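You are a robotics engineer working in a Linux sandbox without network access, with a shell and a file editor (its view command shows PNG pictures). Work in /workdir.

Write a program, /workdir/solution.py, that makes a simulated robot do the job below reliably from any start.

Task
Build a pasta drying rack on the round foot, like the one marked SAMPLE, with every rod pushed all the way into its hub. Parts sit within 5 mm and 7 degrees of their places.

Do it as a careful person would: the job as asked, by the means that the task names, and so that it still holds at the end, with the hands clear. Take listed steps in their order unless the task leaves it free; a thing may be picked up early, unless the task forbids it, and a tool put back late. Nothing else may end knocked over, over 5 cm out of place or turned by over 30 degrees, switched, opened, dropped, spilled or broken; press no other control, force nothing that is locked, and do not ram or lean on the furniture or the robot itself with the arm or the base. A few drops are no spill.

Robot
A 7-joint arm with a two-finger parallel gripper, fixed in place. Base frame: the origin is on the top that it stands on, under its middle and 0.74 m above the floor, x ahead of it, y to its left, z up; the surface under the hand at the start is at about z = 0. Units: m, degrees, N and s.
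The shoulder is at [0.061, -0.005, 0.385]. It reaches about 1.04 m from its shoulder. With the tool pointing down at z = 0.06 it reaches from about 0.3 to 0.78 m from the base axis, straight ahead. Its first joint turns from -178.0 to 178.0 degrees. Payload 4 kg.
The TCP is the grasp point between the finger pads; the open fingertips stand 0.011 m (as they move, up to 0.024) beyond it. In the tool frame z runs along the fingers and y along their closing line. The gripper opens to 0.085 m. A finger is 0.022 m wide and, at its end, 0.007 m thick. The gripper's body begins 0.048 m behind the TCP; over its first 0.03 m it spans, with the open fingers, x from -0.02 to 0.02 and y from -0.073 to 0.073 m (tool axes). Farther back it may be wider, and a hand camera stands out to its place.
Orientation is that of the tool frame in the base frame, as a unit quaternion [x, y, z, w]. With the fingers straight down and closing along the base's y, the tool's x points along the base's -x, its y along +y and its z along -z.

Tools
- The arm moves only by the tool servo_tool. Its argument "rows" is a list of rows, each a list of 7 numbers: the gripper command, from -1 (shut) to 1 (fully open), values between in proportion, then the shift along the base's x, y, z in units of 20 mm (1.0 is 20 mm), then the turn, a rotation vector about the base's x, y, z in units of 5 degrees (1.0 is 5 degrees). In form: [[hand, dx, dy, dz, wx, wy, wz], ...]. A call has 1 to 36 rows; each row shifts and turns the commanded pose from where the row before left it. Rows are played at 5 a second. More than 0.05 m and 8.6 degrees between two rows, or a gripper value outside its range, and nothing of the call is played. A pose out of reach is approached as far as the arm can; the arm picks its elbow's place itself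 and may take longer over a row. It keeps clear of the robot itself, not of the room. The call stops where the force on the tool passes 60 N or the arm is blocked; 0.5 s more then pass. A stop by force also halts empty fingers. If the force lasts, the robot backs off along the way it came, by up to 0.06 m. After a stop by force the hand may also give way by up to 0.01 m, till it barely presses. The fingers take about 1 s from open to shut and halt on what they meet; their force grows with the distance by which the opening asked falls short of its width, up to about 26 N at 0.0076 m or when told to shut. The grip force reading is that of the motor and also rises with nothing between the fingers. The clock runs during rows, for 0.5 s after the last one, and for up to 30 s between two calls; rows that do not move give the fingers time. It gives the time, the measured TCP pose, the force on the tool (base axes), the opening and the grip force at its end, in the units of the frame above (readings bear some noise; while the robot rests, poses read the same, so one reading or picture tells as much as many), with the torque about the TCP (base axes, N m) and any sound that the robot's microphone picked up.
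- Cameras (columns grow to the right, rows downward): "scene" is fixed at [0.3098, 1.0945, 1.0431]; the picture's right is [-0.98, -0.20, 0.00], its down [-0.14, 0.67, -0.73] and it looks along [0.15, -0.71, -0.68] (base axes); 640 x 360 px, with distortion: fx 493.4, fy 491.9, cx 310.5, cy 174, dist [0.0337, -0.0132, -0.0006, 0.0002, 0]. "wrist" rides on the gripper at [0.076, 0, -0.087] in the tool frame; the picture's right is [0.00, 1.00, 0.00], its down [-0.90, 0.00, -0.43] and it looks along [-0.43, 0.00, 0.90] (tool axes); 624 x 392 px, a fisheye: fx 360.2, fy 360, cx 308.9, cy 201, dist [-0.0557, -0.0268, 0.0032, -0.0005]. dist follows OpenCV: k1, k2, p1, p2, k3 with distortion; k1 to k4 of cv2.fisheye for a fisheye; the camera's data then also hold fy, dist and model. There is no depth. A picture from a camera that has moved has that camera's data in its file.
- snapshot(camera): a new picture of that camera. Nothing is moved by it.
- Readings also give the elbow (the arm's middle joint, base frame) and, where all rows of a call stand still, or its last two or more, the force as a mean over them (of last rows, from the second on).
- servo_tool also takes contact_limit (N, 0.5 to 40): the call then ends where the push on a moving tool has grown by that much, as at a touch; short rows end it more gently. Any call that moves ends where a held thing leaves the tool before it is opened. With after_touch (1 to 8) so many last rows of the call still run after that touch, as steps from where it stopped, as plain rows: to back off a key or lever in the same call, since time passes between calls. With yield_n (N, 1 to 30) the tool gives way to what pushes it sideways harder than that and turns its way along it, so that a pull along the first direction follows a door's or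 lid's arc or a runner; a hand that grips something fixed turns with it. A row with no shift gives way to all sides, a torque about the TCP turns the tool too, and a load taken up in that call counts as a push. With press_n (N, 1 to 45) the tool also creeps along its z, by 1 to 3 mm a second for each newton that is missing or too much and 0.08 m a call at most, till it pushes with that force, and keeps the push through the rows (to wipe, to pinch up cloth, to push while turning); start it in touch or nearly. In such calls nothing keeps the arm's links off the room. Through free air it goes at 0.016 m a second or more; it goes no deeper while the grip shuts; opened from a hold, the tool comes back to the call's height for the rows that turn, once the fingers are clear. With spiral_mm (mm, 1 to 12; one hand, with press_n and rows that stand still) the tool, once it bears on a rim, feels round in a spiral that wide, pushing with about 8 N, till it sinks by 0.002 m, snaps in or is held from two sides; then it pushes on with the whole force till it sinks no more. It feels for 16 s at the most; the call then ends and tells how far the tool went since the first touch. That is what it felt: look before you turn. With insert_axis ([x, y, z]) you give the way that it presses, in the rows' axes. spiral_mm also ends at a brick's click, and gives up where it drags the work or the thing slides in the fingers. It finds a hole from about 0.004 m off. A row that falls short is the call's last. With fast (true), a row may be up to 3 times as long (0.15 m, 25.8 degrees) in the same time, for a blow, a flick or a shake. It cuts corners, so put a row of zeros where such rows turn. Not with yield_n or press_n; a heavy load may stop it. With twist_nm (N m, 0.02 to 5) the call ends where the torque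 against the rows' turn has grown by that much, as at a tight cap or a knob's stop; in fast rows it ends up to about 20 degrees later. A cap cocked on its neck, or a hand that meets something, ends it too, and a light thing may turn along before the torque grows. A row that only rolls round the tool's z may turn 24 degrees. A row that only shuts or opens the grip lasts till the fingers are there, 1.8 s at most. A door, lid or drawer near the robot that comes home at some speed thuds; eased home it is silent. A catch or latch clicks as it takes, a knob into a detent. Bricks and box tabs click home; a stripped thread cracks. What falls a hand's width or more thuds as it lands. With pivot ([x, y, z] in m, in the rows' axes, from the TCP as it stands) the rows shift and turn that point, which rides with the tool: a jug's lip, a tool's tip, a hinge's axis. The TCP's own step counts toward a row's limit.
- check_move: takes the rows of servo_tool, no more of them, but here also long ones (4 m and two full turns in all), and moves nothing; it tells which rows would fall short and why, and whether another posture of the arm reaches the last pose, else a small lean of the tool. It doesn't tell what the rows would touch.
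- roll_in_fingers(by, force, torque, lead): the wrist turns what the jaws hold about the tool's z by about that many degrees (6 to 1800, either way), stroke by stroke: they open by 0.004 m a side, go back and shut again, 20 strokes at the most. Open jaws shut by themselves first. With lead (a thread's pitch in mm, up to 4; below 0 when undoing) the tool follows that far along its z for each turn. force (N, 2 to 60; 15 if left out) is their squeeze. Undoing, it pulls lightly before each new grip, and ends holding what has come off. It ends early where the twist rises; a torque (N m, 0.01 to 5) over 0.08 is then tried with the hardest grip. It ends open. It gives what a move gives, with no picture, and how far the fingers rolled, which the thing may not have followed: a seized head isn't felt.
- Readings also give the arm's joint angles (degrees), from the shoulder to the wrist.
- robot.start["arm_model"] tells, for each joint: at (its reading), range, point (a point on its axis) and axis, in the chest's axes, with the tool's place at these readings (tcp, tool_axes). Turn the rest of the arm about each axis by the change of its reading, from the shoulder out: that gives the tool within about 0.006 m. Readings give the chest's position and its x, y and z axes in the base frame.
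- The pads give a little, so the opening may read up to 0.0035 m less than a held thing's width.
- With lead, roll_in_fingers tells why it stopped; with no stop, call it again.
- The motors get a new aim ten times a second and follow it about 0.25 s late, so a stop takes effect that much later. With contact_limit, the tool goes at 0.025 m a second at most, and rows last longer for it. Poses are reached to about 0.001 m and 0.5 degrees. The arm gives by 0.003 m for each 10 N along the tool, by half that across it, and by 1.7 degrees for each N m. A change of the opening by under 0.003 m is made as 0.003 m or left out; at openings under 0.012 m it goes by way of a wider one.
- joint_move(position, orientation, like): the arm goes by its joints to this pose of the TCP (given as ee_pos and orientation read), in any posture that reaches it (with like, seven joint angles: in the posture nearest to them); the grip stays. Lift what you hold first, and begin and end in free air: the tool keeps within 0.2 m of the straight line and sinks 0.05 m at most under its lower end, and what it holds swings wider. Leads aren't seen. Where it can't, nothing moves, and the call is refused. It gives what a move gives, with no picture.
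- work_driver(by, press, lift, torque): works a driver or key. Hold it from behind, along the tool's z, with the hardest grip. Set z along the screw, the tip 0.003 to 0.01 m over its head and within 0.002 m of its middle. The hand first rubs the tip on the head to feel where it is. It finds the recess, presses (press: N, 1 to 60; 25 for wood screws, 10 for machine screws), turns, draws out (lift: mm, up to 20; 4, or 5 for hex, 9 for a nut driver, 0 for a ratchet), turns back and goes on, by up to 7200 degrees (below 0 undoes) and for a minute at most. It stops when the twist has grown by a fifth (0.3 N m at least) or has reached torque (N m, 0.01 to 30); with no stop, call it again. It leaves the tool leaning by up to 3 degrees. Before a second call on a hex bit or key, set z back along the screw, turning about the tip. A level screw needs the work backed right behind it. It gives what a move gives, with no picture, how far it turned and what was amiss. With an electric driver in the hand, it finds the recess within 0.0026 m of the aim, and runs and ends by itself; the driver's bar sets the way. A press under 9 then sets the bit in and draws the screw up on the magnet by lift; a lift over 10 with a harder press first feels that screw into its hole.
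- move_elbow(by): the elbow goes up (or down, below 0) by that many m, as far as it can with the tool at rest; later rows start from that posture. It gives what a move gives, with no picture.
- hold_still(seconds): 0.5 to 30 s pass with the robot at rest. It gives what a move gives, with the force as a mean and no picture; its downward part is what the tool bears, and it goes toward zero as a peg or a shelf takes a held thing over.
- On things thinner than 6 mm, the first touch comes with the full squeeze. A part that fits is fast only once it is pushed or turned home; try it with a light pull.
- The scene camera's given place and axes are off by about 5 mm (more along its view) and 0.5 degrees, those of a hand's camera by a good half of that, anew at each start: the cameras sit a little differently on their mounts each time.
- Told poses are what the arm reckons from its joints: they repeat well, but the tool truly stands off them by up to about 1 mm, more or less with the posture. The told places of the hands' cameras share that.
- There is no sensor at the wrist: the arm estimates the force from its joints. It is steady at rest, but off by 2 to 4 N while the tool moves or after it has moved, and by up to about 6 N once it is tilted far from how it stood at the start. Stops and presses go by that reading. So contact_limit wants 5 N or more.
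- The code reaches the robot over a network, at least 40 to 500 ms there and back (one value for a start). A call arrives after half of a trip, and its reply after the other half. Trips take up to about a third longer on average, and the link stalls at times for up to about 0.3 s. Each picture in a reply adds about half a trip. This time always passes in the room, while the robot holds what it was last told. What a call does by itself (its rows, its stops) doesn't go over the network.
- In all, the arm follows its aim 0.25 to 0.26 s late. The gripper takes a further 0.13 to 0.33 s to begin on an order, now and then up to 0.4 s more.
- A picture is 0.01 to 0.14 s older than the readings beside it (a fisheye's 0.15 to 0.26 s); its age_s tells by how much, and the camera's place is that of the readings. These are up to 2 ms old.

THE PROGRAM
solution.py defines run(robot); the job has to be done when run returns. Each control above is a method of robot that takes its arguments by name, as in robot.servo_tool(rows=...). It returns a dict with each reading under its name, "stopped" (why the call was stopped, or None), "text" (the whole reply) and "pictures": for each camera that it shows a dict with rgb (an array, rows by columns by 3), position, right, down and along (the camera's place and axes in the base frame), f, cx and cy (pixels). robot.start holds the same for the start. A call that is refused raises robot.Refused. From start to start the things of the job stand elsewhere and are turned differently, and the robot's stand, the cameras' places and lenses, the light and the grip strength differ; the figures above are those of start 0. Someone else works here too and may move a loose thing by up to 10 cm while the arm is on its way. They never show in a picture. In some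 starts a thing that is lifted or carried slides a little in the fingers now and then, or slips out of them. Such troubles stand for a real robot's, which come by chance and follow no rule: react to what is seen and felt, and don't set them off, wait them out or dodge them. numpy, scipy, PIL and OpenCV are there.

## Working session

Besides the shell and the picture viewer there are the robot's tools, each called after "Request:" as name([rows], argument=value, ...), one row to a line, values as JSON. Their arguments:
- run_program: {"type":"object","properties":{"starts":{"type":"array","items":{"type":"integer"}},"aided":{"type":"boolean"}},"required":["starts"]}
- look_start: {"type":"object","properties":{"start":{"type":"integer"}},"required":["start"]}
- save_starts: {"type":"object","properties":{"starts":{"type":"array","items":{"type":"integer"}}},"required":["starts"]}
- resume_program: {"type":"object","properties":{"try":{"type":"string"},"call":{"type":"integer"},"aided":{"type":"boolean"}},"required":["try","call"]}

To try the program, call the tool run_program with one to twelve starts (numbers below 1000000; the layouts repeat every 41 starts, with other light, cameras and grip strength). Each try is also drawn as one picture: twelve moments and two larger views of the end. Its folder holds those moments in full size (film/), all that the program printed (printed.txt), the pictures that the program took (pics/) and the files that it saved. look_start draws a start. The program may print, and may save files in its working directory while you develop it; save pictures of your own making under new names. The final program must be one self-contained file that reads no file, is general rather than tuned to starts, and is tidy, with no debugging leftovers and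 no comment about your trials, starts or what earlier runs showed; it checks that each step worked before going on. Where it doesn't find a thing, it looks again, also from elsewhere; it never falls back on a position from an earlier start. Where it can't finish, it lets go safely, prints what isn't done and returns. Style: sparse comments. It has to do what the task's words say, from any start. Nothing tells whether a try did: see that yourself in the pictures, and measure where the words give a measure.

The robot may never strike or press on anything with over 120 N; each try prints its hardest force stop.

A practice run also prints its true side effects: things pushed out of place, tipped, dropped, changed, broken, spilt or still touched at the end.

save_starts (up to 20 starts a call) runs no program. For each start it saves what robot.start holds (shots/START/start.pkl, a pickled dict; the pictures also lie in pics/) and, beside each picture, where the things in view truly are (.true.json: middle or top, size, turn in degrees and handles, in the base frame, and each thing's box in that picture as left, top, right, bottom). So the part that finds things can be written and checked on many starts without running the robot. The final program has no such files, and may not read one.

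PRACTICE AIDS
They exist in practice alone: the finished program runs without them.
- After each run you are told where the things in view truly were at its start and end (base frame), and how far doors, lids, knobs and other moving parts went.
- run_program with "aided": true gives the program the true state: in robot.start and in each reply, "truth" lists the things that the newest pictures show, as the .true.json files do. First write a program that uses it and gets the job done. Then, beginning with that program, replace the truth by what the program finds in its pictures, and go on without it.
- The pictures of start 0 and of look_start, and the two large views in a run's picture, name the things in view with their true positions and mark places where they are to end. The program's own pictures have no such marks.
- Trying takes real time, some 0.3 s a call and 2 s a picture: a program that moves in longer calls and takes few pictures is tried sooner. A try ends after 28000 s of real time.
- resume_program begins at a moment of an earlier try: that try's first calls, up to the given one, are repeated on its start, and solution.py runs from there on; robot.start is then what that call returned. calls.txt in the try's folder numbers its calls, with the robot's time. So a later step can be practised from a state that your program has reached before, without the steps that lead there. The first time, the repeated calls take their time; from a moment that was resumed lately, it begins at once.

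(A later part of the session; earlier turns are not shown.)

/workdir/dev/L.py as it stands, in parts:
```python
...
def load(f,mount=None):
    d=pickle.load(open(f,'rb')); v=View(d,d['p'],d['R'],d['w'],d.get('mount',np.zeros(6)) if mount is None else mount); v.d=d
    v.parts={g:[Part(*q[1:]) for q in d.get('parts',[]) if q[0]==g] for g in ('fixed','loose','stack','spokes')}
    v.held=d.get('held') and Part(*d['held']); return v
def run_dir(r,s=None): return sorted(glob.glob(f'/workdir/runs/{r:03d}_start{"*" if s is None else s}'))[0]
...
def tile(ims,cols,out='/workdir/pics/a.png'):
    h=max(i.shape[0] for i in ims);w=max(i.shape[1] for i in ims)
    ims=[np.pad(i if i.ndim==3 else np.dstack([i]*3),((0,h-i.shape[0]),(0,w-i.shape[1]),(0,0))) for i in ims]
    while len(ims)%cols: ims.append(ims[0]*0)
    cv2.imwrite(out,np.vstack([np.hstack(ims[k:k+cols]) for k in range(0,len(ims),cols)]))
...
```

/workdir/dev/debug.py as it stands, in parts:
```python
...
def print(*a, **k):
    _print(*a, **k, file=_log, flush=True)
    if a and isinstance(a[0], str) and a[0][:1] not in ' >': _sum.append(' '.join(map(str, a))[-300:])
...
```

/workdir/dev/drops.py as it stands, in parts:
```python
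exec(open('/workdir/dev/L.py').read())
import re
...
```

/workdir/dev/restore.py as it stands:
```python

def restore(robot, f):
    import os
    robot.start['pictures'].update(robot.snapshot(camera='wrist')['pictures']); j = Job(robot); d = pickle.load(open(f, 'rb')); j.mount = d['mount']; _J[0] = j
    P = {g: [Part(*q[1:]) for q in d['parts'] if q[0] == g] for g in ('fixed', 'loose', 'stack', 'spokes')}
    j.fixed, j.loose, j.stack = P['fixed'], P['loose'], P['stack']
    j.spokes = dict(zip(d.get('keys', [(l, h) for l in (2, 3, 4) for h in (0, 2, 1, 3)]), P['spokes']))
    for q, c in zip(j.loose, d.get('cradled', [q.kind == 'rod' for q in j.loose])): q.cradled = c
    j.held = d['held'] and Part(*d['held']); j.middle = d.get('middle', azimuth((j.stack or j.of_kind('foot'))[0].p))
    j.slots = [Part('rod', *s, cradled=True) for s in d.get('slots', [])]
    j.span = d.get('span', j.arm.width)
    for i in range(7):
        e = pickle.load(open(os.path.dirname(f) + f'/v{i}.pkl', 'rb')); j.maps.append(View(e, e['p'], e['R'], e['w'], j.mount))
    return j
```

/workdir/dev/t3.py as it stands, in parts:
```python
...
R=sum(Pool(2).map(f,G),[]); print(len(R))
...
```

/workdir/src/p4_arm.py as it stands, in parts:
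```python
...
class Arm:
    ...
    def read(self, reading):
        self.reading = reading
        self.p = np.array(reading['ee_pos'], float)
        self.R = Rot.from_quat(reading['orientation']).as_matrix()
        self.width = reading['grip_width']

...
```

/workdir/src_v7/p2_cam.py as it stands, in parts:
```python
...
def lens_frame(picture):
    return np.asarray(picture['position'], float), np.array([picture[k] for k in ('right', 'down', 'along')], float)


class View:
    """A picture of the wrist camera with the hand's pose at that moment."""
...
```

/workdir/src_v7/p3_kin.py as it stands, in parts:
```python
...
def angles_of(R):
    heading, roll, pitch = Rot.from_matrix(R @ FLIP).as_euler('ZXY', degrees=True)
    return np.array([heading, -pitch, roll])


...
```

Request:
run_program(starts=[40,86,87,88,89,90,91,92,93,94,95,96])

```text
start 40: the program ran to its end; ended at 1121 s after 602 calls; force stops 0; side effects: none; picture: runs/059_start40/film.png
truly, at the start (base frame, m): round rack foot middle [0.433, 0.194, 0.02], turned -155.0 degrees; rack post middle [0.494, -0.05, 0.083], turned -99.0 degrees; rack hub middle [0.639, 0.153, 0.031], turned -121.0 degrees; drying rod middle [0.766, -0.136, 0.018], turned 126.0 degrees; drying rod middle [0.748, -0.111, 0.018], turned 126.0 degrees; drying rod middle [0.73, -0.085, 0.018], turned 126.0 degrees; drying rod middle [0.711, -0.059, 0.018], turned 126.0 degrees; rack hub middle [0.552, 0.095, 0.031], turned 18.0 degrees; drying rod middle [0.692, -0.033, 0.018], turned 126.0 degrees; drying rod middle [0.673, -0.008, 0.018], turned 126.0 degrees; drying rod middle [0.434, 0.373, 0.018], turned 105.0 degrees; drying rod middle [0.425, 0.404, 0.018], turned 105.0 degrees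; rack hub middle [0.293, 0.03, 0.031], turned 140.0 degrees; drying rod middle [0.417, 0.435, 0.018], turned 105.0 degrees; drying rod middle [0.409, 0.466, 0.018], turned 105.0 degrees; drying rod middle [0.401, 0.497, 0.018], turned 105.0 degrees
truly, at the end (base frame, m): round rack foot middle [0.433, 0.194, 0.02], turned -155.0 degrees; rack post middle [0.433, 0.194, 0.107], turned -156.0 degrees; rack hub middle [0.433, 0.194, 0.251], turned -126.0 degrees; drying rod middle [0.522, 0.187, 0.292], turned -93.0 degrees; drying rod middle [0.346, 0.201, 0.292], turned 86.0 degrees; drying rod middle [0.427, 0.106, 0.292], turned 176.0 degrees; drying rod middle [0.44, 0.282, 0.292], turned -3.0 degrees; rack hub middle [0.433, 0.194, 0.205], turned 24.0 degrees; drying rod middle [0.506, 0.144, 0.246], turned -124.0 degrees; drying rod middle [0.383, 0.122, 0.246], turned 146.0 degrees; drying rod middle [0.514, 0.23, 0.2], turned -65.0 degrees; drying rod middle [0.353, 0.157, 0.2], turned 115.0 degrees; rack hub middle [0.434, 0.194, 0.296], turned 174.0 degrees; drying rod middle [0.396, 0.275, 0.2], turned 24.0 degrees; drying rod middle [0.471, 0.114, 0.2], turned -155.0 degrees; drying rod middle [0.484, 0.267, 0.246], turned -35.0 degrees
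The rack is built.

start 86: the program ran to its end; ended at 1126 s after 586 calls; force stops 0; side effects: none; picture: runs/059_start86/film.png
truly, at the start (base frame, m): round rack foot middle [0.488, 0.166, 0.02], turned -51.0 degrees; rack post middle [0.523, -0.032, 0.083], turned -163.0 degrees; rack hub middle [0.608, 0.277, 0.031], turned -141.0 degrees; drying rod middle [0.689, -0.213, 0.018], turned 131.0 degrees; drying rod middle [0.669, -0.19, 0.018], turned 131.0 degrees; drying rod middle [0.648, -0.166, 0.018], turned 131.0 degrees; drying rod middle [0.627, -0.142, 0.018], turned 131.0 degrees; rack hub middle [0.207, 0.417, 0.031], turned 49.0 degrees; drying rod middle [0.606, -0.118, 0.018], turned 131.0 degrees; drying rod middle [0.585, -0.094, 0.018], turned 131.0 degrees; drying rod middle [0.423, 0.345, 0.018], turned 122.0 degrees; drying rod middle [0.406, 0.372, 0.018], turned 122.0 degrees; rack hub middle [0.285, 0.139, 0.031], turned -19.0 degrees; drying rod middle [0.389, 0.399, 0.018], turned 122.0 degrees; drying rod middle [0.372, 0.427, 0.018], turned 122.0 degrees; drying rod middle [0.356, 0.454, 0.018], turned 122.0 degrees
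truly, at the end (base frame, m): round rack foot middle [0.488, 0.166, 0.02], turned -52.0 degrees; rack post middle [0.488, 0.166, 0.107], turned -142.0 degrees; rack hub middle [0.488, 0.166, 0.205], turned -142.0 degrees; drying rod middle [0.575, 0.18, 0.292], turned 100.0 degrees; drying rod middle [0.401, 0.154, 0.292], turned 99.0 degrees; drying rod middle [0.501, 0.08, 0.293], turned -170.0 degrees; drying rod middle [0.57, 0.135, 0.246], turned -109.0 degrees; rack hub middle [0.488, 0.167, 0.296], turned 98.0 degrees; drying rod middle [0.456, 0.085, 0.246], turned 159.0 degrees; drying rod middle [0.542, 0.097, 0.2], turned -141.0 degrees; drying rod middle [0.556, 0.222, 0.2], turned -51.0 degrees; drying rod middle [0.418, 0.112, 0.2], turned 127.0 degrees; rack hub middle [0.488, 0.167, 0.251], turned -22.0 degrees; drying rod middle [0.435, 0.237, 0.2], turned 37.0 degrees; drying rod middle [0.521, 0.249, 0.246], turned -22.0 degrees; drying rod middle [0.406, 0.199, 0.246], turned 68.0 degrees
Setback: the rod slid in the fingers.
The rack is built.

start 87: the program ran to its end; ended at 1308 s after 682 calls; force stops 0; side effects: none; picture: runs/059_start87/film.png
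truly, at the start (base frame, m): round rack foot middle [0.275, 0.102, 0.02], turned -169.0 degrees; rack post middle [0.672, 0.036, 0.083], turned -66.0 degrees; rack hub middle [0.563, 0.154, 0.031], turned -52.0 degrees; drying rod middle [0.604, -0.134, 0.018], turned 131.0 degrees; drying rod middle [0.584, -0.111, 0.018], turned 131.0 degrees; drying rod middle [0.564, -0.087, 0.018], turned 131.0 degrees; drying rod middle [0.543, -0.063, 0.018], turned 131.0 degrees; rack hub middle [0.158, 0.24, 0.031], turned 133.0 degrees; drying rod middle [0.522, -0.038, 0.018], turned 131.0 degrees; drying rod middle [0.501, -0.014, 0.018], turned 131.0 degrees; drying rod middle [0.216, 0.429, 0.018], turned 91.0 degrees; drying rod middle [0.215, 0.461, 0.018], turned 91.0 degrees; rack hub middle [0.264, 0.336, 0.031], turned 116.0 degrees; drying rod middle [0.215, 0.493, 0.018], turned 91.0 degrees; drying rod middle [0.214, 0.525, 0.018], turned 91.0 degrees; drying rod middle [0.213, 0.557, 0.018], turned 91.0 degrees
truly, at the end (base frame, m): round rack foot middle [0.431, 0.165, 0.02], turned -176.0 degrees; rack post middle [0.431, 0.165, 0.107], turned -86.0 degrees; rack hub middle [0.431, 0.166, 0.205], turned -86.0 degrees; drying rod middle [0.358, 0.117, 0.246], turned 123.0 degrees; drying rod middle [0.504, 0.216, 0.246], turned -54.0 degrees; drying rod middle [0.438, 0.078, 0.2], turned -175.0 degrees; drying rod middle [0.423, 0.254, 0.2], turned 6.0 degrees; rack hub middle [0.432, 0.166, 0.296], turned 154.0 degrees; drying rod middle [0.343, 0.159, 0.2], turned 95.0 degrees; drying rod middle [0.519, 0.173, 0.2], turned -83.0 degrees; drying rod middle [0.382, 0.239, 0.246], turned 35.0 degrees; drying rod middle [0.48, 0.092, 0.246], turned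 -146.0 degrees; rack hub middle [0.431, 0.166, 0.25], turned 124.0 degrees; drying rod middle [0.468, 0.246, 0.292], turned -23.0 degrees; drying rod middle [0.394, 0.086, 0.292], turned -25.0 degrees; drying rod middle [0.352, 0.204, 0.292], turned -116.0 degrees
Setback: the rod slid in the fingers.
Setback: the knob slipped out of the fingers.
The rack is built.

start 88: the program ran to its end; ended at 1314 s after 663 calls; force stops 0; side effects: none; picture: runs/059_start88/film.png
truly, at the start (base frame, m): round rack foot middle [0.445, 0.338, 0.02], turned -130.0 degrees; rack post middle [0.366, 0.18, 0.083], turned -84.0 degrees; rack hub middle [0.173, 0.261, 0.031], turned 76.0 degrees; drying rod middle [0.679, 0.167, 0.018], turned 125.0 degrees; drying rod middle [0.662, 0.192, 0.018], turned 125.0 degrees; drying rod middle [0.644, 0.218, 0.018], turned 125.0 degrees; drying rod middle [0.626, 0.244, 0.018], turned 125.0 degrees; rack hub middle [0.247, 0.196, 0.031], turned 37.0 degrees; drying rod middle [0.608, 0.271, 0.018], turned 125.0 degrees; drying rod middle [0.589, 0.297, 0.018], turned 125.0 degrees; drying rod middle [0.315, 0.52, 0.018], turned 161.0 degrees; drying rod middle [0.285, 0.53, 0.018], turned 161.0 degrees; rack hub middle [0.1, 0.414, 0.031], turned 145.0 degrees; drying rod middle [0.255, 0.54, 0.018], turned 161.0 degrees; drying rod middle [0.225, 0.551, 0.018], turned 161.0 degrees; drying rod middle [0.194, 0.561, 0.018], turned 161.0 degrees
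truly, at the end (base frame, m): round rack foot middle [0.446, 0.338, 0.02], turned -130.0 degrees; rack post middle [0.446, 0.338, 0.107], turned -41.0 degrees; rack hub middle [0.446, 0.338, 0.251], turned 79.0 degrees; drying rod middle [0.418, 0.422, 0.292], turned 18.0 degrees; drying rod middle [0.359, 0.355, 0.246], turned 80.0 degrees; drying rod middle [0.464, 0.425, 0.246], turned -11.0 degrees; drying rod middle [0.379, 0.395, 0.2], turned 50.0 degrees; rack hub middle [0.446, 0.338, 0.205], turned 49.0 degrees; drying rod middle [0.388, 0.271, 0.2], turned 140.0 degrees; drying rod middle [0.505, 0.404, 0.2], turned -43.0 degrees; drying rod middle [0.512, 0.28, 0.2], turned -131.0 degrees; drying rod middle [0.429, 0.252, 0.246], turned 170.0 degrees; rack hub middle [0.446, 0.339, 0.296], turned 109.0 degrees; drying rod middle [0.533, 0.322, 0.246], turned -100.0 degrees; drying rod middle [0.476, 0.256, 0.292], turned -159.0 degrees; drying rod middle [0.363, 0.308, 0.292], turned 111.0 degrees
Setback: the rod slid in the fingers.
Setback: the hub slipped out of the fingers.
The rack is built.

start 89: the program ran to its end; ended at 1092 s after 547 calls; force stops 0; side effects: none; picture: runs/059_start89/film.png
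truly, at the start (base frame, m): round rack foot middle [0.516, -0.03, 0.02], turned 92.0 degrees; rack post middle [0.381, 0.067, 0.083], turned -105.0 degrees; rack hub middle [0.458, -0.17, 0.031], turned 110.0 degrees; drying rod middle [0.536, -0.41, 0.018], turned 88.0 degrees; drying rod middle [0.536, -0.379, 0.018], turned 88.0 degrees; drying rod middle [0.537, -0.347, 0.018], turned 88.0 degrees; drying rod middle [0.538, -0.315, 0.018], turned 88.0 degrees; rack hub middle [0.458, 0.113, 0.031], turned 96.0 degrees; drying rod middle [0.539, -0.283, 0.018], turned 88.0 degrees; drying rod middle [0.54, -0.251, 0.018], turned 88.0 degrees; drying rod middle [0.626, 0.162, 0.018], turned 110.0 degrees; drying rod middle [0.615, 0.192, 0.018], turned 110.0 degrees; rack hub middle [0.43, 0.3, 0.031], turned 37.0 degrees; drying rod middle [0.604, 0.223, 0.018], turned 110.0 degrees; drying rod middle [0.593, 0.253, 0.018], turned 110.0 degrees; drying rod middle [0.582, 0.283, 0.018], turned 110.0 degrees
truly, at the end (base frame, m): round rack foot middle [0.517, -0.03, 0.02], turned 93.0 degrees; rack post middle [0.517, -0.03, 0.107], turned 92.0 degrees; rack hub middle [0.517, -0.03, 0.205], turned 2.0 degrees; drying rod middle [0.476, -0.108, 0.292], turned 151.0 degrees; drying rod middle [0.56, 0.047, 0.292], turned -28.0 degrees; drying rod middle [0.443, -0.078, 0.246], turned 123.0 degrees; drying rod middle [0.471, 0.044, 0.246], turned 33.0 degrees; rack hub middle [0.518, -0.03, 0.251], turned 32.0 degrees; drying rod middle [0.429, -0.034, 0.2], turned 94.0 degrees; drying rod middle [0.514, 0.058, 0.2], turned 3.0 degrees; drying rod middle [0.521, -0.118, 0.2], turned -178.0 degrees; drying rod middle [0.605, -0.024, 0.2], turned -86.0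 degrees; rack hub middle [0.518, -0.03, 0.296], turned -28.0 degrees; drying rod middle [0.565, -0.104, 0.246], turned -148.0 degrees; drying rod middle [0.593, 0.017, 0.246], turned -59.0 degrees; drying rod middle [0.596, -0.071, 0.292], turned -118.0 degrees
The rack is built.

start 90: the program ran to its end; ended at 1454 s after 778 calls; force stops 0; side effects: none; picture: runs/059_start90/film.png
truly, at the start (base frame, m): round rack foot middle [0.387, 0.23, 0.02], turned -141.0 degrees; rack post middle [0.386, 0.42, 0.083], turned -6.0 degrees; rack hub middle [0.091, 0.272, 0.031], turned -65.0 degrees; drying rod middle [0.702, 0.068, 0.018], turned 139.0 degrees; drying rod middle [0.679, 0.088, 0.018], turned 139.0 degrees; drying rod middle [0.655, 0.109, 0.018], turned 139.0 degrees; drying rod middle [0.631, 0.13, 0.018], turned 139.0 degrees; rack hub middle [0.192, 0.136, 0.031], turned 51.0 degrees; drying rod middle [0.607, 0.151, 0.018], turned 139.0 degrees; drying rod middle [0.583, 0.172, 0.018], turned 139.0 degrees; drying rod middle [0.272, 0.503, 0.018], turned 130.0 degrees; drying rod middle [0.252, 0.527, 0.018], turned 130.0 degrees; rack hub middle [0.009, 0.516, 0.031], turned -2.0 degrees; drying rod middle [0.231, 0.552, 0.018], turned 130.0 degrees; drying rod middle [0.211, 0.576, 0.018], turned 130.0 degrees; drying rod middle [0.19, 0.601, 0.018], turned 130.0 degrees
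truly, at the end (base frame, m): round rack foot middle [0.388, 0.23, 0.02], turned -140.0 degrees; rack post middle [0.388, 0.23, 0.107], turned -50.0 degrees; rack hub middle [0.388, 0.23, 0.251], turned -20.0 degrees; drying rod middle [0.332, 0.298, 0.2], turned 38.0 degrees; drying rod middle [0.305, 0.26, 0.246], turned 71.0 degrees; drying rod middle [0.36, 0.147, 0.246], turned 162.0 degrees; drying rod middle [0.418, 0.313, 0.246], turned -19.0 degrees; rack hub middle [0.388, 0.23, 0.205], turned 40.0 degrees; drying rod middle [0.456, 0.287, 0.2], turned 128.0 degrees; drying rod middle [0.445, 0.163, 0.2], turned -139.0 degrees; drying rod middle [0.321, 0.172, 0.2], turned 130.0 degrees; drying rod middle [0.472, 0.201, 0.246], turned -109.0 degrees; rack hub middle [0.388, 0.23, 0.296], turned 100.0 degrees; drying rod middle [0.373, 0.317, 0.292], turned 11.0 degrees; drying rod middle [0.407, 0.144, 0.292], turned -167.0 degrees; drying rod middle [0.302, 0.215, 0.292], turned 99.0 degrees
Setback: a rod did not go into its hole.
Setback: the rod slid in the fingers.
Setback: the rod slid in the fingers.
Setback: the rod slid in the fingers.
Setback: a rod did not go into its hole.
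Setback: the rod slid in the fingers.
The rack is built.

start 91: the program ran to its end; ended at 1300 s after 686 calls; force stops 0; side effects: none; picture: runs/059_start91/film.png
truly, at the start (base frame, m): round rack foot middle [0.325, 0.315, 0.02], turned -26.0 degrees; rack post middle [0.179, 0.361, 0.083], turned -94.0 degrees; rack hub middle [0.285, 0.515, 0.031], turned 50.0 degrees; drying rod middle [0.635, 0.145, 0.018], turned 116.0 degrees; drying rod middle [0.622, 0.172, 0.018], turned 116.0 degrees; drying rod middle [0.609, 0.201, 0.018], turned 116.0 degrees; drying rod middle [0.595, 0.23, 0.018], turned 116.0 degrees; rack hub middle [-0.078, 0.418, 0.031], turned 81.0 degrees; drying rod middle [0.581, 0.259, 0.018], turned 116.0 degrees; drying rod middle [0.567, 0.288, 0.018], turned 116.0 degrees; drying rod middle [0.142, 0.546, 0.018], turned 119.0 degrees; drying rod middle [0.126, 0.574, 0.018], turned 119.0 degrees; rack hub middle [0.194, 0.215, 0.031], turned 151.0 degrees; drying rod middle [0.111, 0.602, 0.018], turned 119.0 degrees; drying rod middle [0.095, 0.63, 0.018], turned 119.0 degrees; drying rod middle [0.079, 0.658, 0.018], turned 119.0 degrees
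truly, at the end (base frame, m): round rack foot middle [0.325, 0.315, 0.02], turned -26.0 degrees; rack post middle [0.326, 0.315, 0.107], turned -116.0 degrees; rack hub middle [0.326, 0.316, 0.251], turned 95.0 degrees; drying rod middle [0.414, 0.322, 0.246], turned -86.0 degrees; drying rod middle [0.332, 0.227, 0.246], turned -176.0 degrees; drying rod middle [0.405, 0.277, 0.2], turned -116.0 degrees; drying rod middle [0.247, 0.354, 0.2], turned 64.0 degrees; rack hub middle [0.326, 0.316, 0.296], turned -145.0 degrees; drying rod middle [0.287, 0.236, 0.2], turned 154.0 degrees; drying rod middle [0.365, 0.394, 0.2], turned -27.0 degrees; drying rod middle [0.319, 0.404, 0.246], turned 4.0 degrees; drying rod middle [0.238, 0.31, 0.246], turned 93.0 degrees; rack hub middle [0.326, 0.315, 0.205], turned 155.0 degrees; drying rod middle [0.277, 0.389, 0.292], turned 34.0 degrees; drying rod middle [0.376, 0.243, 0.292], turned -146.0 degrees; drying rod middle [0.253, 0.267, 0.292], turned 123.0 degrees
Setback: the fingers missed the hub.
Setback: the rod slid in the fingers.
The rack is built.

start 92: the program ran to its end; ended at 1160 s after 650 calls; force stops 0; side effects: none; picture: runs/059_start92/film.png
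truly, at the start (base frame, m): round rack foot middle [0.412, 0.032, 0.02], turned 4.0 degrees; rack post middle [0.379, -0.125, 0.083], turned 90.0 degrees; rack hub middle [0.569, 0.001, 0.031], turned -137.0 degrees; drying rod middle [0.504, -0.39, 0.018], turned 69.0 degrees; drying rod middle [0.515, -0.361, 0.018], turned 69.0 degrees; drying rod middle [0.526, -0.332, 0.018], turned 69.0 degrees; drying rod middle [0.537, -0.302, 0.018], turned 69.0 degrees; rack hub middle [0.353, 0.19, 0.031], turned -107.0 degrees; drying rod middle [0.549, -0.272, 0.018], turned 69.0 degrees; drying rod middle [0.56, -0.242, 0.018], turned 69.0 degrees; drying rod middle [0.545, 0.172, 0.018], turned 94.0 degrees; drying rod middle [0.542, 0.204, 0.018], turned 94.0 degrees; rack hub middle [0.276, 0.35, 0.031], turned 57.0 degrees; drying rod middle [0.54, 0.236, 0.018], turned 94.0 degrees; drying rod middle [0.538, 0.268, 0.018], turned 94.0 degrees; drying rod middle [0.536, 0.3, 0.018], turned 94.0 degrees
truly, at the end (base frame, m): round rack foot middle [0.444, 0.045, 0.02], turned 7.0 degrees; rack post middle [0.444, 0.045, 0.107], turned 6.0 degrees; rack hub middle [0.444, 0.045, 0.205], turned -174.0 degrees; drying rod middle [0.526, 0.011, 0.293], turned -112.0 degrees; drying rod middle [0.363, 0.078, 0.292], turned 69.0 degrees; drying rod middle [0.411, -0.037, 0.292], turned 159.0 degrees; drying rod middle [0.478, 0.126, 0.292], turned -21.0 degrees; rack hub middle [0.444, 0.045, 0.251], turned -144.0 degrees; drying rod middle [0.498, -0.025, 0.246], turned -142.0 degrees; drying rod middle [0.391, 0.115, 0.246], turned 38.0 degrees; drying rod middle [0.532, 0.055, 0.2], turned -84.0 degrees; drying rod middle [0.356, 0.034, 0.2], turned 96.0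 degrees; rack hub middle [0.444, 0.045, 0.296], turned 66.0 degrees; drying rod middle [0.432, 0.132, 0.2], turned 9.0 degrees; drying rod middle [0.455, -0.043, 0.2], turned -173.0 degrees; drying rod middle [0.514, 0.098, 0.246], turned -53.0 degrees
The rack is built.

start 93: the program ran to its end; ended at 1344 s after 638 calls; force stops 0; side effects: none; picture: runs/059_start93/film.png
truly, at the start (base frame, m): round rack foot middle [0.608, -0.089, 0.02], turned 132.0 degrees; rack post middle [0.799, -0.083, 0.083], turned -34.0 degrees; rack hub middle [0.527, 0.034, 0.031], turned 82.0 degrees; drying rod middle [0.762, -0.373, 0.018], turned 145.0 degrees; drying rod middle [0.737, -0.356, 0.018], turned 145.0 degrees; drying rod middle [0.711, -0.338, 0.018], turned 145.0 degrees; drying rod middle [0.685, -0.32, 0.018], turned 145.0 degrees; rack hub middle [0.498, -0.258, 0.031], turned -149.0 degrees; drying rod middle [0.658, -0.301, 0.018], turned 145.0 degrees; drying rod middle [0.632, -0.283, 0.018], turned 145.0 degrees; drying rod middle [0.544, 0.164, 0.018], turned 145.0 degrees; drying rod middle [0.517, 0.182, 0.018], turned 145.0 degrees; rack hub middle [0.396, -0.044, 0.031], turned 6.0 degrees; drying rod middle [0.491, 0.201, 0.018], turned 145.0 degrees; drying rod middle [0.465, 0.219, 0.018], turned 145.0 degrees; drying rod middle [0.439, 0.238, 0.018], turned 145.0 degrees
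truly, at the end (base frame, m): round rack foot middle [0.565, -0.105, 0.02], turned 139.0 degrees; rack post middle [0.565, -0.105, 0.107], turned -131.0 degrees; rack hub middle [0.566, -0.105, 0.205], turned 49.0 degrees; drying rod middle [0.595, -0.188, 0.292], turned -159.0 degrees; drying rod middle [0.479, -0.088, 0.246], turned -103.0 degrees; drying rod middle [0.582, -0.018, 0.246], turned 169.0 degrees; drying rod middle [0.5, -0.046, 0.2], turned 49.0 degrees; rack hub middle [0.566, -0.105, 0.296], turned 109.0 degrees; drying rod middle [0.507, -0.171, 0.2], turned 139.0 degrees; drying rod middle [0.623, -0.038, 0.2], turned -40.0 degrees; drying rod middle [0.633, -0.162, 0.2], turned -129.0 degrees; drying rod middle [0.549, -0.192, 0.246], turned 169.0 degrees; rack hub middle [0.566, -0.105, 0.251], turned 79.0 degrees; drying rod middle [0.536, -0.022, 0.292], turned 20.0 degrees; drying rod middle [0.652, -0.122, 0.246], turned -102.0 degrees; drying rod middle [0.482, -0.133, 0.292], turned 108.0 degrees
Setback: the rod slid in the fingers.
Setback: the rod slid in the fingers.
The rack is built.

start 94: the program ran to its end; ended at 1246 s after 612 calls; force stops 0; side effects: none; picture: runs/059_start94/film.png
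truly, at the start (base frame, m): round rack foot middle [0.441, 0.088, 0.02], turned 137.0 degrees; rack post middle [0.391, -0.129, 0.083], turned -62.0 degrees; rack hub middle [0.242, 0.315, 0.031], turned -151.0 degrees; drying rod middle [0.569, -0.24, 0.018], turned 91.0 degrees; drying rod middle [0.568, -0.209, 0.018], turned 91.0 degrees; drying rod middle [0.568, -0.177, 0.018], turned 91.0 degrees; drying rod middle [0.567, -0.145, 0.018], turned 91.0 degrees; rack hub middle [0.207, 0.155, 0.031], turned -108.0 degrees; drying rod middle [0.566, -0.113, 0.018], turned 91.0 degrees; drying rod middle [0.565, -0.081, 0.018], turned 91.0 degrees; drying rod middle [0.482, 0.285, 0.018], turned 125.0 degrees; drying rod middle [0.464, 0.311, 0.018], turned 125.0 degrees; rack hub middle [0.379, 0.54, 0.031], turned 91.0 degrees; drying rod middle [0.445, 0.338, 0.018], turned 125.0 degrees; drying rod middle [0.427, 0.364, 0.018], turned 125.0 degrees; drying rod middle [0.409, 0.39, 0.018], turned 125.0 degrees
truly, at the end (base frame, m): round rack foot middle [0.441, 0.088, 0.02], turned 137.0 degrees; rack post middle [0.441, 0.088, 0.107], turned -43.0 degrees; rack hub middle [0.441, 0.088, 0.251], turned -104.0 degrees; drying rod middle [0.525, 0.114, 0.292], turned -73.0 degrees; drying rod middle [0.467, 0.003, 0.292], turned -162.0 degrees; drying rod middle [0.527, 0.068, 0.246], turned -101.0 degrees; drying rod middle [0.421, 0.002, 0.246], turned 168.0 degrees; rack hub middle [0.441, 0.088, 0.205], turned -43.0 degrees; drying rod middle [0.506, 0.028, 0.2], turned -132.0 degrees; drying rod middle [0.381, 0.023, 0.2], turned 137.0 degrees; drying rod middle [0.502, 0.151, 0.2], turned -45.0 degrees; drying rod middle [0.377, 0.148, 0.2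], turned 47.0 degrees; rack hub middle [0.441, 0.087, 0.296], turned -164.0 degrees; drying rod middle [0.461, 0.174, 0.246], turned -13.0 degrees; drying rod middle [0.355, 0.106, 0.246], turned 79.0 degrees; drying rod middle [0.415, 0.172, 0.292], turned 18.0 degrees
The rack is built.

start 95: the program ran to its end; ended at 1573 s after 807 calls; force stops 0; side effects: none; picture: runs/059_start95/film.png
truly, at the start (base frame, m): round rack foot middle [0.54, -0.155, 0.02], turned 142.0 degrees; rack post middle [0.445, -0.244, 0.083], turned -136.0 degrees; rack hub middle [0.357, -0.12, 0.031], turned -178.0 degrees; drying rod middle [0.806, -0.367, 0.018], turned 146.0 degrees; drying rod middle [0.781, -0.35, 0.018], turned 146.0 degrees; drying rod middle [0.754, -0.332, 0.018], turned 146.0 degrees; drying rod middle [0.727, -0.315, 0.018], turned 146.0 degrees; rack hub middle [0.628, -0.029, 0.031], turned -83.0 degrees; drying rod middle [0.701, -0.297, 0.018], turned 146.0 degrees; drying rod middle [0.674, -0.279, 0.018], turned 146.0 degrees; drying rod middle [0.453, -0.001, 0.018], turned 119.0 degrees; drying rod middle [0.437, 0.026, 0.018], turned 119.0 degrees; rack hub middle [0.249, -0.188, 0.031], turned 35.0 degrees; drying rod middle [0.421, 0.054, 0.018], turned 119.0 degrees; drying rod middle [0.406, 0.082, 0.018], turned 119.0 degrees; drying rod middle [0.39, 0.11, 0.018], turned 119.0 degrees
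truly, at the end (base frame, m): round rack foot middle [0.541, -0.155, 0.02], turned 144.0 degrees; rack post middle [0.541, -0.155, 0.107], turned -126.0 degrees; rack hub middle [0.541, -0.155, 0.251], turned -6.0 degrees; drying rod middle [0.577, -0.236, 0.292], turned 23.0 degrees; drying rod middle [0.461, -0.191, 0.292], turned -66.0 degrees; drying rod middle [0.629, -0.167, 0.246], turned 78.0 degrees; drying rod middle [0.531, -0.243, 0.246], turned -8.0 degrees; rack hub middle [0.541, -0.155, 0.205], turned -36.0 degrees; drying rod middle [0.47, -0.103, 0.2], turned 54.0 degrees; drying rod middle [0.49, -0.227, 0.2], turned -36.0 degrees; drying rod middle [0.594, -0.085, 0.2], turned 143.0 degrees; drying rod middle [0.612, -0.208, 0.2], turned -126.0 degrees; rack hub middle [0.542, -0.155, 0.296], turned 23.0 degrees; drying rod middle [0.552, -0.068, 0.246], turned -7.0 degrees; drying rod middle [0.454, -0.144, 0.246], turned -97.0 degrees; drying rod middle [0.507, -0.074, 0.292], turned -158.0 degrees
Setback: the rod slid in the fingers.
Setback: the rod slid in the fingers.
Setback: a rod did not go into its hole.
Setback: the hub slipped out of the fingers.
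Setback: the rod slid in the fingers.
The rack is built.

start 96: the program ran to its end; ended at 1561 s after 799 calls; force stops 0; side effects: none; picture: runs/059_start96/film.png
truly, at the start (base frame, m): round rack foot middle [0.337, -0.105, 0.02], turned 110.0 degrees; rack post middle [0.619, -0.119, 0.083], turned 25.0 degrees; rack hub middle [0.65, -0.032, 0.031], turned 114.0 degrees; drying rod middle [0.494, -0.406, 0.018], turned 71.0 degrees; drying rod middle [0.503, -0.378, 0.018], turned 71.0 degrees; drying rod middle [0.514, -0.347, 0.018], turned 71.0 degrees; drying rod middle [0.524, -0.317, 0.018], turned 71.0 degrees; rack hub middle [0.526, -0.106, 0.031], turned 175.0 degrees; drying rod middle [0.534, -0.287, 0.018], turned 71.0 degrees; drying rod middle [0.545, -0.256, 0.018], turned 71.0 degrees; drying rod middle [0.557, 0.09, 0.018], turned 74.0 degrees; drying rod middle [0.565, 0.121, 0.018], turned 74.0 degrees; rack hub middle [0.406, 0.294, 0.031], turned -142.0 degrees; drying rod middle [0.574, 0.152, 0.018], turned 74.0 degrees; drying rod middle [0.583, 0.182, 0.018], turned 74.0 degrees; drying rod middle [0.591, 0.213, 0.018], turned 74.0 degrees
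truly, at the end (base frame, m): round rack foot middle [0.444, 0.0, 0.02], turned 111.0 degrees; rack post middle [0.444, 0.0, 0.107], turned 21.0 degrees; rack hub middle [0.444, 0.0, 0.25], turned 141.0 degrees; drying rod middle [0.492, -0.41, 0.018], turned 71.0 degrees; drying rod middle [0.43, -0.087, 0.292], turned 171.0 degrees; drying rod middle [0.375, 0.055, 0.246], turned 52.0 degrees; drying rod middle [0.458, 0.087, 0.292], turned -9.0 degrees; rack hub middle [0.444, 0.0, 0.205], turned -69.0 degrees; drying rod middle [0.513, -0.054, 0.246], turned -125.0 degrees; drying rod middle [0.386, -0.067, 0.246], turned 140.0 degrees; drying rod middle [0.526, 0.033, 0.2], turned -69.0 degrees; drying rod middle [0.361, -0.031, 0.2], turned -70.0 degrees; rack hub middle [0.444, 0.0, 0.296], turned -99.0 degrees; drying rod middle [0.412, 0.083, 0.2], turned 21.0 degrees; drying rod middle [0.479, -0.081, 0.2], turned -156.0 degrees; drying rod middle [0.499, 0.069, 0.247], turned -39.0 degrees
Setback: the fingers missed the hub.
Setback: the fingers met something at the rod.
Setback: the fingers met something at the rod.
Setback: the fingers met something at the rod.
Setback: the fingers met something at the rod.
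Setback: the fingers met something at the rod.
Setback: the fingers met something at the rod.
Setback: the fingers met something at the rod.
Setback: the fingers met something at the rod.
Setback: the fingers met something at the rod.
Setback: a rod is not where it was.
Setback: the rod is not seen properly in the fingers.
Setback: a rod is not where it was.
Setback: a rod was not found.
Setback: a rod did not stay in its hole.
Giving up: too many setbacks.
Not in place: a rod of hub 3, a rod of hub 3, knob.
```

View /workdir/runs/059_start96/film.png

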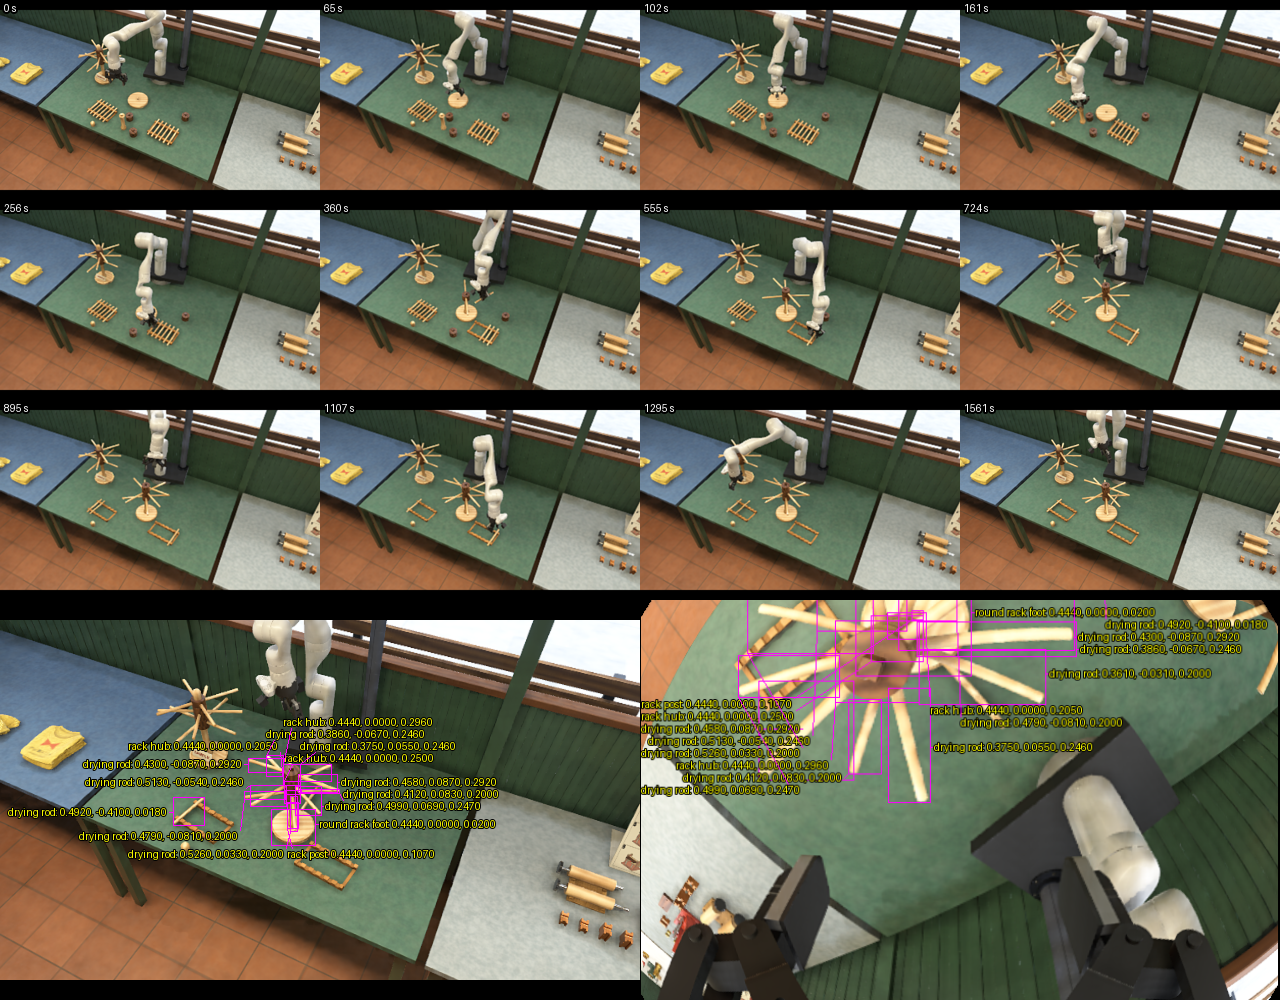

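```bash
cd /workdir && ls runs/059_start96 runs/059_start96/pics | head -20; head -c 1500 runs/059_start96/calls.txt; grep -n -i "contact\|touch" runs/059_start96/calls.txt | cut -c1-220 | tail -40; cat dev/debug.py; cat dev/x.py
```

```text
runs/059_start96:
calls.txt
film
film.png
pics
printed.txt
solution.py

runs/059_start96/pics:
000_scene.json
000_scene.png
000_wrist.json
000_wrist.png
005_wrist.json
005_wrist.png
007_wrist.json
007_wrist.png
011_wrist.json
011_wrist.png
014_wrist.json
1 1.1 s servo_tool
2 4.1 s servo_tool
3 7.1 s servo_tool
4 7.6 s snapshot
5 10.2 s servo_tool
6 10.8 s snapshot
7 13.6 s servo_tool
8 16.1 s servo_tool
9 16.7 s snapshot
10 22.4 s servo_tool
11 23.0 s snapshot
12 26.4 s servo_tool
13 26.9 s snapshot
14 30.6 s servo_tool
15 31.1 s snapshot
16 34.9 s servo_tool
17 35.5 s snapshot
18 38.9 s servo_tool
19 39.5 s snapshot
20 50.8 s servo_tool
21 53.8 s servo_tool
22 54.4 s snapshot
23 58.1 s servo_tool
24 58.6 s snapshot
25 60.5 s servo_tool
26 61.0 s snapshot
27 64.6 s servo_tool
28 65.2 s snapshot
29 68.8 s servo_tool
30 70.5 s move_elbow
31 71.1 s snapshot
32 72.9 s servo_tool
33 73.4 s snapshot
34 76.8 s servo_tool
35 77.4 s snapshot
36 80.8 s servo_tool
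37 81.3 s snapshot
38 84.8 s servo_tool
39 85.3 s snapshot
40 87.2 s servo_tool
41 87.7 s snapshot
42 90.4 s servo_tool
43 91.0 s snapshot
44 93.6 s servo_tool
45 96.0 s servo_tool
46 96.5 s snapshot
47 99.3 s servo_tool
48 102.0 s servo_tool
49 102.6 s snapshot
50 104.2 s servo_tool
51 106.4 s servo_tool
52 107.8 s servo_tool
53 109.1 s servo_tool
54 110.3 s servo_tool
55 111.8 s servo_tool
56 112.4 s snapshot
57 116.3 s servo_tool
58 116.8 s snapshot
59 118.5 s servo_tool
60 120.8 s servo_tool
61 122.2 s servo_tool
62 123.4 s servo_tool
63 124.7 s servo_tool
64 125.3 s snapshot
65 128.2 s servo_tool
66 128.7 s snapshot
67 130.2 s servo_tool
68 132.3 s servo_tool
69 133.9 s servo_tool
70 135.2 s servo_tool
71 136.8 s servo_tool
72 137.4 s snapshot
73 138.8 s servo_tool
74 139

import pickle, time, traceback
np.set_printoptions(precision=4, suppress=True, linewidth=200)
_n = [0]; _J = [None]
_print = print; _log = open('log.txt', 'w'); _sum = []
def print(*a, **k):
    _print(*a, **k, file=_log, flush=True)
    if a and isinstance(a[0], str) and a[0][:1] not in ' >': _sum.append(' '.join(map(str, a))[-300:])
def _fmt(a):
    if isinstance(a, Part): return f'{a.kind}{(a.p*1e3).round(1)}y{(bearing(a.axis) if a.kind=="rod" else a.yaw):.1f}' + (f' ax{a.axis.round(3)}' if abs(a.axis[1]) < 1e-2 and abs(a.axis[2]) < 0.99999 and abs(a.axis[0])>1e-4 else '')
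    if isinstance(a, (float, np.floating)): return f'{a:.4f}'
    if isinstance(a, (list, tuple)): return '[' + ','.join(_fmt(x) for x in a[:3]) + ']'
    if isinstance(a, View): return f'v{getattr(a, "n", "")}'
    if callable(a): return 'f'
    return str(a)
def _wrap(cls, name, pre=False, extra=None):
    f = getattr(cls, name)
    def g(self, *a, **k):
        if pre: print(f'> {name}', *map(_fmt, a), f't={self.arm.reading["time_s"]:.0f}')
        r = f(self, *a, **k)
        if not pre or extra: print(f'  {name}', *map(_fmt, a), '->', _fmt(r), extra(self) if extra else '')
        return r
    setattr(cls, name, g)
def _look(self, f=Job.look):
    v = f(self); v.n = _n[0]; _n[0] += 1; _J[0] = self
    d = dict(v.lens); d.update(p=v.p, R=v.R, w=v.opening, mount=self.mount, q=self.arm.reading['joint angles'], truth=_T[0],
        parts=[(g, q.kind, q.p.copy(), q.R.copy()) for g in ('fixed', 'loose', 'stack', 'spokes') for q in (getattr(self, g) if g != 'spokes' else self.spokes.values())], keys=list(self.spokes), cradled=[q.cradled for q in self.loose], span=self.span, slots=[(q.p, q.R) for q in self.slots], middle=self.middle, call=_T[1], held=self.held and (self.held.kind, self.held.p.copy(), self.held.R.copy()))
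    pickle.dump(d, open(f'v{v.n}.pkl', 'wb')); return v
Job.look = _look
_T = [None, 0]
_quiet = [0]
def _hush(name):
    f = globals()[name]
    def g(*a, **k):
        _quiet[0] += 1
        try: r = f(*a, **k)
        finally: _quiet[0] -= 1
        print(f'    {name}', *map(_fmt, a), '->', _fmt(r), (r[1].axis.round(2), ((r[1].p - a[0].p) @ a[0].axis * -1e3).round(1) if name == 'fit_spoke' else '') if r[1] else '')
        return r
    globals()[name] = g
_hush('fit_spoke'); _hush('fit_fallen')
def _measure(part, views, *a, f=measure, **k):
    q, p = f(part, views, *a, **k)
    if not k.get('peg') and not _quiet[0]: print(f'      m {_fmt(views)} q{q:.2f} {_fmt(p)} d{((p.p-part.p)*1e3).round(1)}' + (' tilt %.1f' % np.degrees(np.arccos(np.clip(p.axis @ part.axis, -1, 1)))))
    return q, p
measure = _measure
def _play(self, poses, rest=0, f=Arm.play, **o):
    r = f(self, poses, rest, **o)
    if not r or o: print('    play', r, str(self.reading['stopped'])[:50], 'miss', ((self.p - poses[-1][:3]) * 1e3).round(1), 'pose', poses[-1][3:].round(1), 'F', self.reading['force'], '' if r else self.reading['joint angles'])
    return r
Arm.play = _play
for _m in ('survey', 'take_stock', 'place_foot', 'clear_site', 'add_part', 'add_rod', 'shift', 'seek', 'recover', 'check_rack', 'identify', 'press_down', 'on_rack', 'straighten', 'align', 'push_in', 'draw_out', 'put_away'):
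    if hasattr(Job, _m): _wrap(Job, _m, True)
_wrap(Job, 'tip_gap')
_wrap(Job, 'pick', False, lambda s: f'w={s.arm.width} pose={s.arm.pose.round(3)} q={s.arm.reading["joint angles"]} {_fmt(s.held)}')
_wrap(Job, 'feel', False, lambda s: f'{_fmt(s.held)} lp={level_pitch(s.held):.1f}')
_wrap(Job, 'let_go', False, lambda s: f'pose={s.arm.pose.round(3)} q={s.arm.reading["joint angles"]}')
class _Spy:
    def __init__(s, r): s.r = r
    def __getattr__(s, n):
        a = getattr(s.r, n)
        if n not in ('snapshot', 'servo_tool', 'move_elbow', 'joint_move'): return a
        def g(**k):
            o = a(**k); _T[1] += 1
            if n == 'move_elbow': print('    elbow', round(k['by'], 3), _J[0] and _J[0].arm.reading['joint angles'][:3], o['joint angles'][:3], o['stopped'])
            if n == 'snapshot': _T[0] = o.get('truth')
            return o
        return g
def run(robot, f=run):
    try: f(_Spy(robot))
    except Exception: print(traceback.format_exc()[-900:])
    print('END', _J[0].arm.reading['time_s'], 'pics', _n[0]); _print(' | '.join(_sum).replace('Setback: ', '').replace(' out of the fingers', '')[-900:])
exec(open('/workdir/dev/restore.py').read())
def run(robot):
    j = restore(_Spy(robot), '/workdir/runs/052_start80/v91.pkl')
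    try:
        j.seek('hub', np.array([0.2096, 0.3069, 0.2423]))
        j.attempt(j.advance)
    except Exception: print(traceback.format_exc()[-900:])
    print('END', j.pending()); _print(' | '.join(_sum)[-900:])
```

```bash
cd /workdir && cat runs/059_start96/pics/011_wrist.json | tr -d ' \n' | cut -c1-700; echo; cat > dev/P.py <<'E'
exec(open('/workdir/dev/L.py').read())
def pv(r,s,n,opening=0.046,mount=np.zeros(6)):
    b=f'{run_dir(r,s)}/pics/{n:03d}_wrist'
    d=json.load(open(b+'.json')); d['rgb']=cv2.imread(b+'.png')[:,:,::-1]
    e,A=lens_frame(d); R=A.T@np.array([[0,1,0],[-.9026,0,-.4305],[-.4305,0,.9026]]); p=e-R@[.076,0,-.0855]
    v=View(d,p,R,opening,mount); v.n=n; return v
def nums(r,s): return sorted(int(os.path.basename(f)[:-10]) for f in glob.glob(f'{run_dir(r,s)}/pics/*_wrist.png'))
def times(r,s): return {int(l.split()[0]):float(l.split()[1]) for l in open(run_dir(r,s)+'/calls.txt')}
def show(r,s,ns,cols=3,scale=1):
    ims=[]
    for n in ns:
        im=cv2.imread(f'{run_dir(r,s)}/pics/{n:03d}_wrist.png'); im=cv2.resize(im,None,fx=scale,fy=scale,interpolation=cv2.INTER_AREA); cv2.putText(im,str(n),(5,20),0,.6,(255,255,0),2); ims.append(im)
    tile(ims,cols)
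E
cat > /tmp/m.py <<'E'
exec(open('dev/P.py').read())
T=times(59,96); N=nums(59,96); print(len(N),N[-1])
snaps=[(int(l.split()[0]),float(l.split()[1])) for l in open(run_dir(59,96)+'/calls.txt') if 'snapshot' in l]; print(len(snaps))
for n,(c,t) in zip(N[1:],snaps):
    v=pv(59,96,n)
    if v.p[2]<0.125 and t>230: print(n,c,t,v.p.round(3),angles_of(v.R).round(0))
E
python /tmp/m.py
```

```text
{"position":[0.3621,-0.4,0.5793],"right":[-0.7937,-0.6083,-0.0031],"down":[-0.6078,0.7927,0.0469],"along":[-0.0261,0.0391,-0.9989],"f":360.2,"cx":308.9,"cy":201.0,"fy":360.0,"dist":[-0.0557,-0.0268,0.0032,-0.0005],"model":"fisheye","age_s":0.187}

234 861
233
170 141 254.0 [0.572 0.079 0.102] [-15.  -0.  10.]
177 147 262.5 [0.574 0.079 0.108] [-16.   0.  10.]
202 169 306.1 [0.545 0.135 0.102] [165.   0.  -0.]
208 175 314.6 [0.545 0.127 0.107] [164.  -0.  -0.]
227 192 348.5 [0.592 0.155 0.102] [-15.  -0.  -0.]
233 198 357.0 [0.593 0.147 0.107] [-16.  -0.  -0.]
253 216 388.0 [0.596 0.172 0.102] [-15.  -0.  10.]
259 222 396.5 [0.6   0.172 0.108] [-16.  -0.  10.]
303 262 470.8 [0.605 0.202 0.102] [-15.  -0.  10.]
309 268 479.3 [0.608 0.202 0.108] [-16.  -0.  10.]
327 285 512.6 [ 0.571 -0.241  0.101] [-18.   0. -10.]
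333 291 521.3 [ 0.565 -0.257  0.108] [-19.   0. -10.]
351 308 553.0 [0.607 0.251 0.101] [-15.   8.   0.]
355 311 556.9 [0.614 0.255 0.048] [-16.   8.  -0.]
365 321 577.5 [ 0.537 -0.347  0.103] [-18.  -0.  -0.]
372 327 586.3 [ 0.532 -0.354  0.108] [-19.  -0.  -0.]
390 344 619.3 [ 0.562 -0.272  0.102] [-18.  -0. -10.]
396 350 627.7 [ 0.554 -0.288  0.108] [-19.   0. -10.]
442 394 710.7 [0.606 0.257 0.102] [-16.   7.  -0.]
445 397 714.8 [0.614 0.255 0.048] [-16.   8.  -0.]
456 407 738.0 [0.611 0.271 0.103] [-16.   8. -10.]
459 410 742.4 [0.616 0.26  0.045] [-16.   8. -10.]
470 420 763.7 [0.607 0.258 0.102] [-15.   7.  -0.]
473 423 767.8 [0.614 0.257 0.048] [-16.   7.   0.]
484 434 791.1 [ 0.546 -0.316  0.102] [-18.  -0.  -0.]
490 440 799.6 [ 0.542 -0.324  0.107] [-19.  -0.   0.]
509 458 833.9 [0.606 0.259 0.102] [-16.   8.  -0.]
512 461 837.9 [0.614 0.258 0.049] [-16.   7.   0.]
529 477 871.7 [0.611 0.274 0.103] [-16.   8. -10.]
532 480 876.1 [0.617 0.263 0.046] [-16.   8. -10.]
550 497 911.6 [ 0.511 -0.388  0.103] [-18.   8.  10.]
556 503 920.3 [ 0.514 -0.39   0.11 ] [-19.   8.  10.]
579 525 962.5 [0.619 0.257 0.103] [-16.  -0.   0.]
582 528 966.6 [0.619 0.256 0.047] [-16.  -0.   0.]
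599 544 999.3 [0.619 0.256 0.102] [-16.   0.  -0.]
602 547 1003.3 [0.619 0.257 0.047] [-16.   0.  -0.]
615 560 1032.8 [0.58  0.268 0.102] [164.   0.   0.]
618 563 1036.9 [0.581 0.269 0.047] [164.   0.   0.]
630 574 1061.5 [0.574 0.286 0.102] [164.  -7.  10.]
631 575 1062.2 [0.574 0.286 0.102] [164.  -7.  10.]
654 597 1113.3 [0.618 0.254 0.108] [164.   8.   5.]
660 603 1121.9 [0.61  0.251 0.114] [164.   8.   5.]
662 605 1124.7 [0.596 0.217 0.1  ] [164.   9.  10.]
669 612 1135.0 [0.562 0.223 0.101] [164.  -7.   0.]
675 618 1143.8 [0.568 0.222 0.106] [163.  -7.   0.]
683 626 1162.4 [ 0.534 -0.355  0.092] [-19.  -8.   0.]
699 641 1194.9 [ 0.469 -0.391  0.1  ] [162.  -7.   0.]
700 642 1195.6 [ 0.469 -0.391  0.1  ] [162.  -7.   0.]
831 769 1509.9 [ 0.543 -0.358  0.101] [-19.  -7.  -0.]
838 775 1518.4 [ 0.536 -0.357  0.107] [-19.  -8.   0.]
```

```bash
cd /workdir && cat > /tmp/m.py <<'E'
exec(open('dev/P.py').read())
show(59,96,[170,202,303,351,355,550,654,660,662,669,699,831],3,.8)
E
python /tmp/m.py
```

```text
(no output)
```

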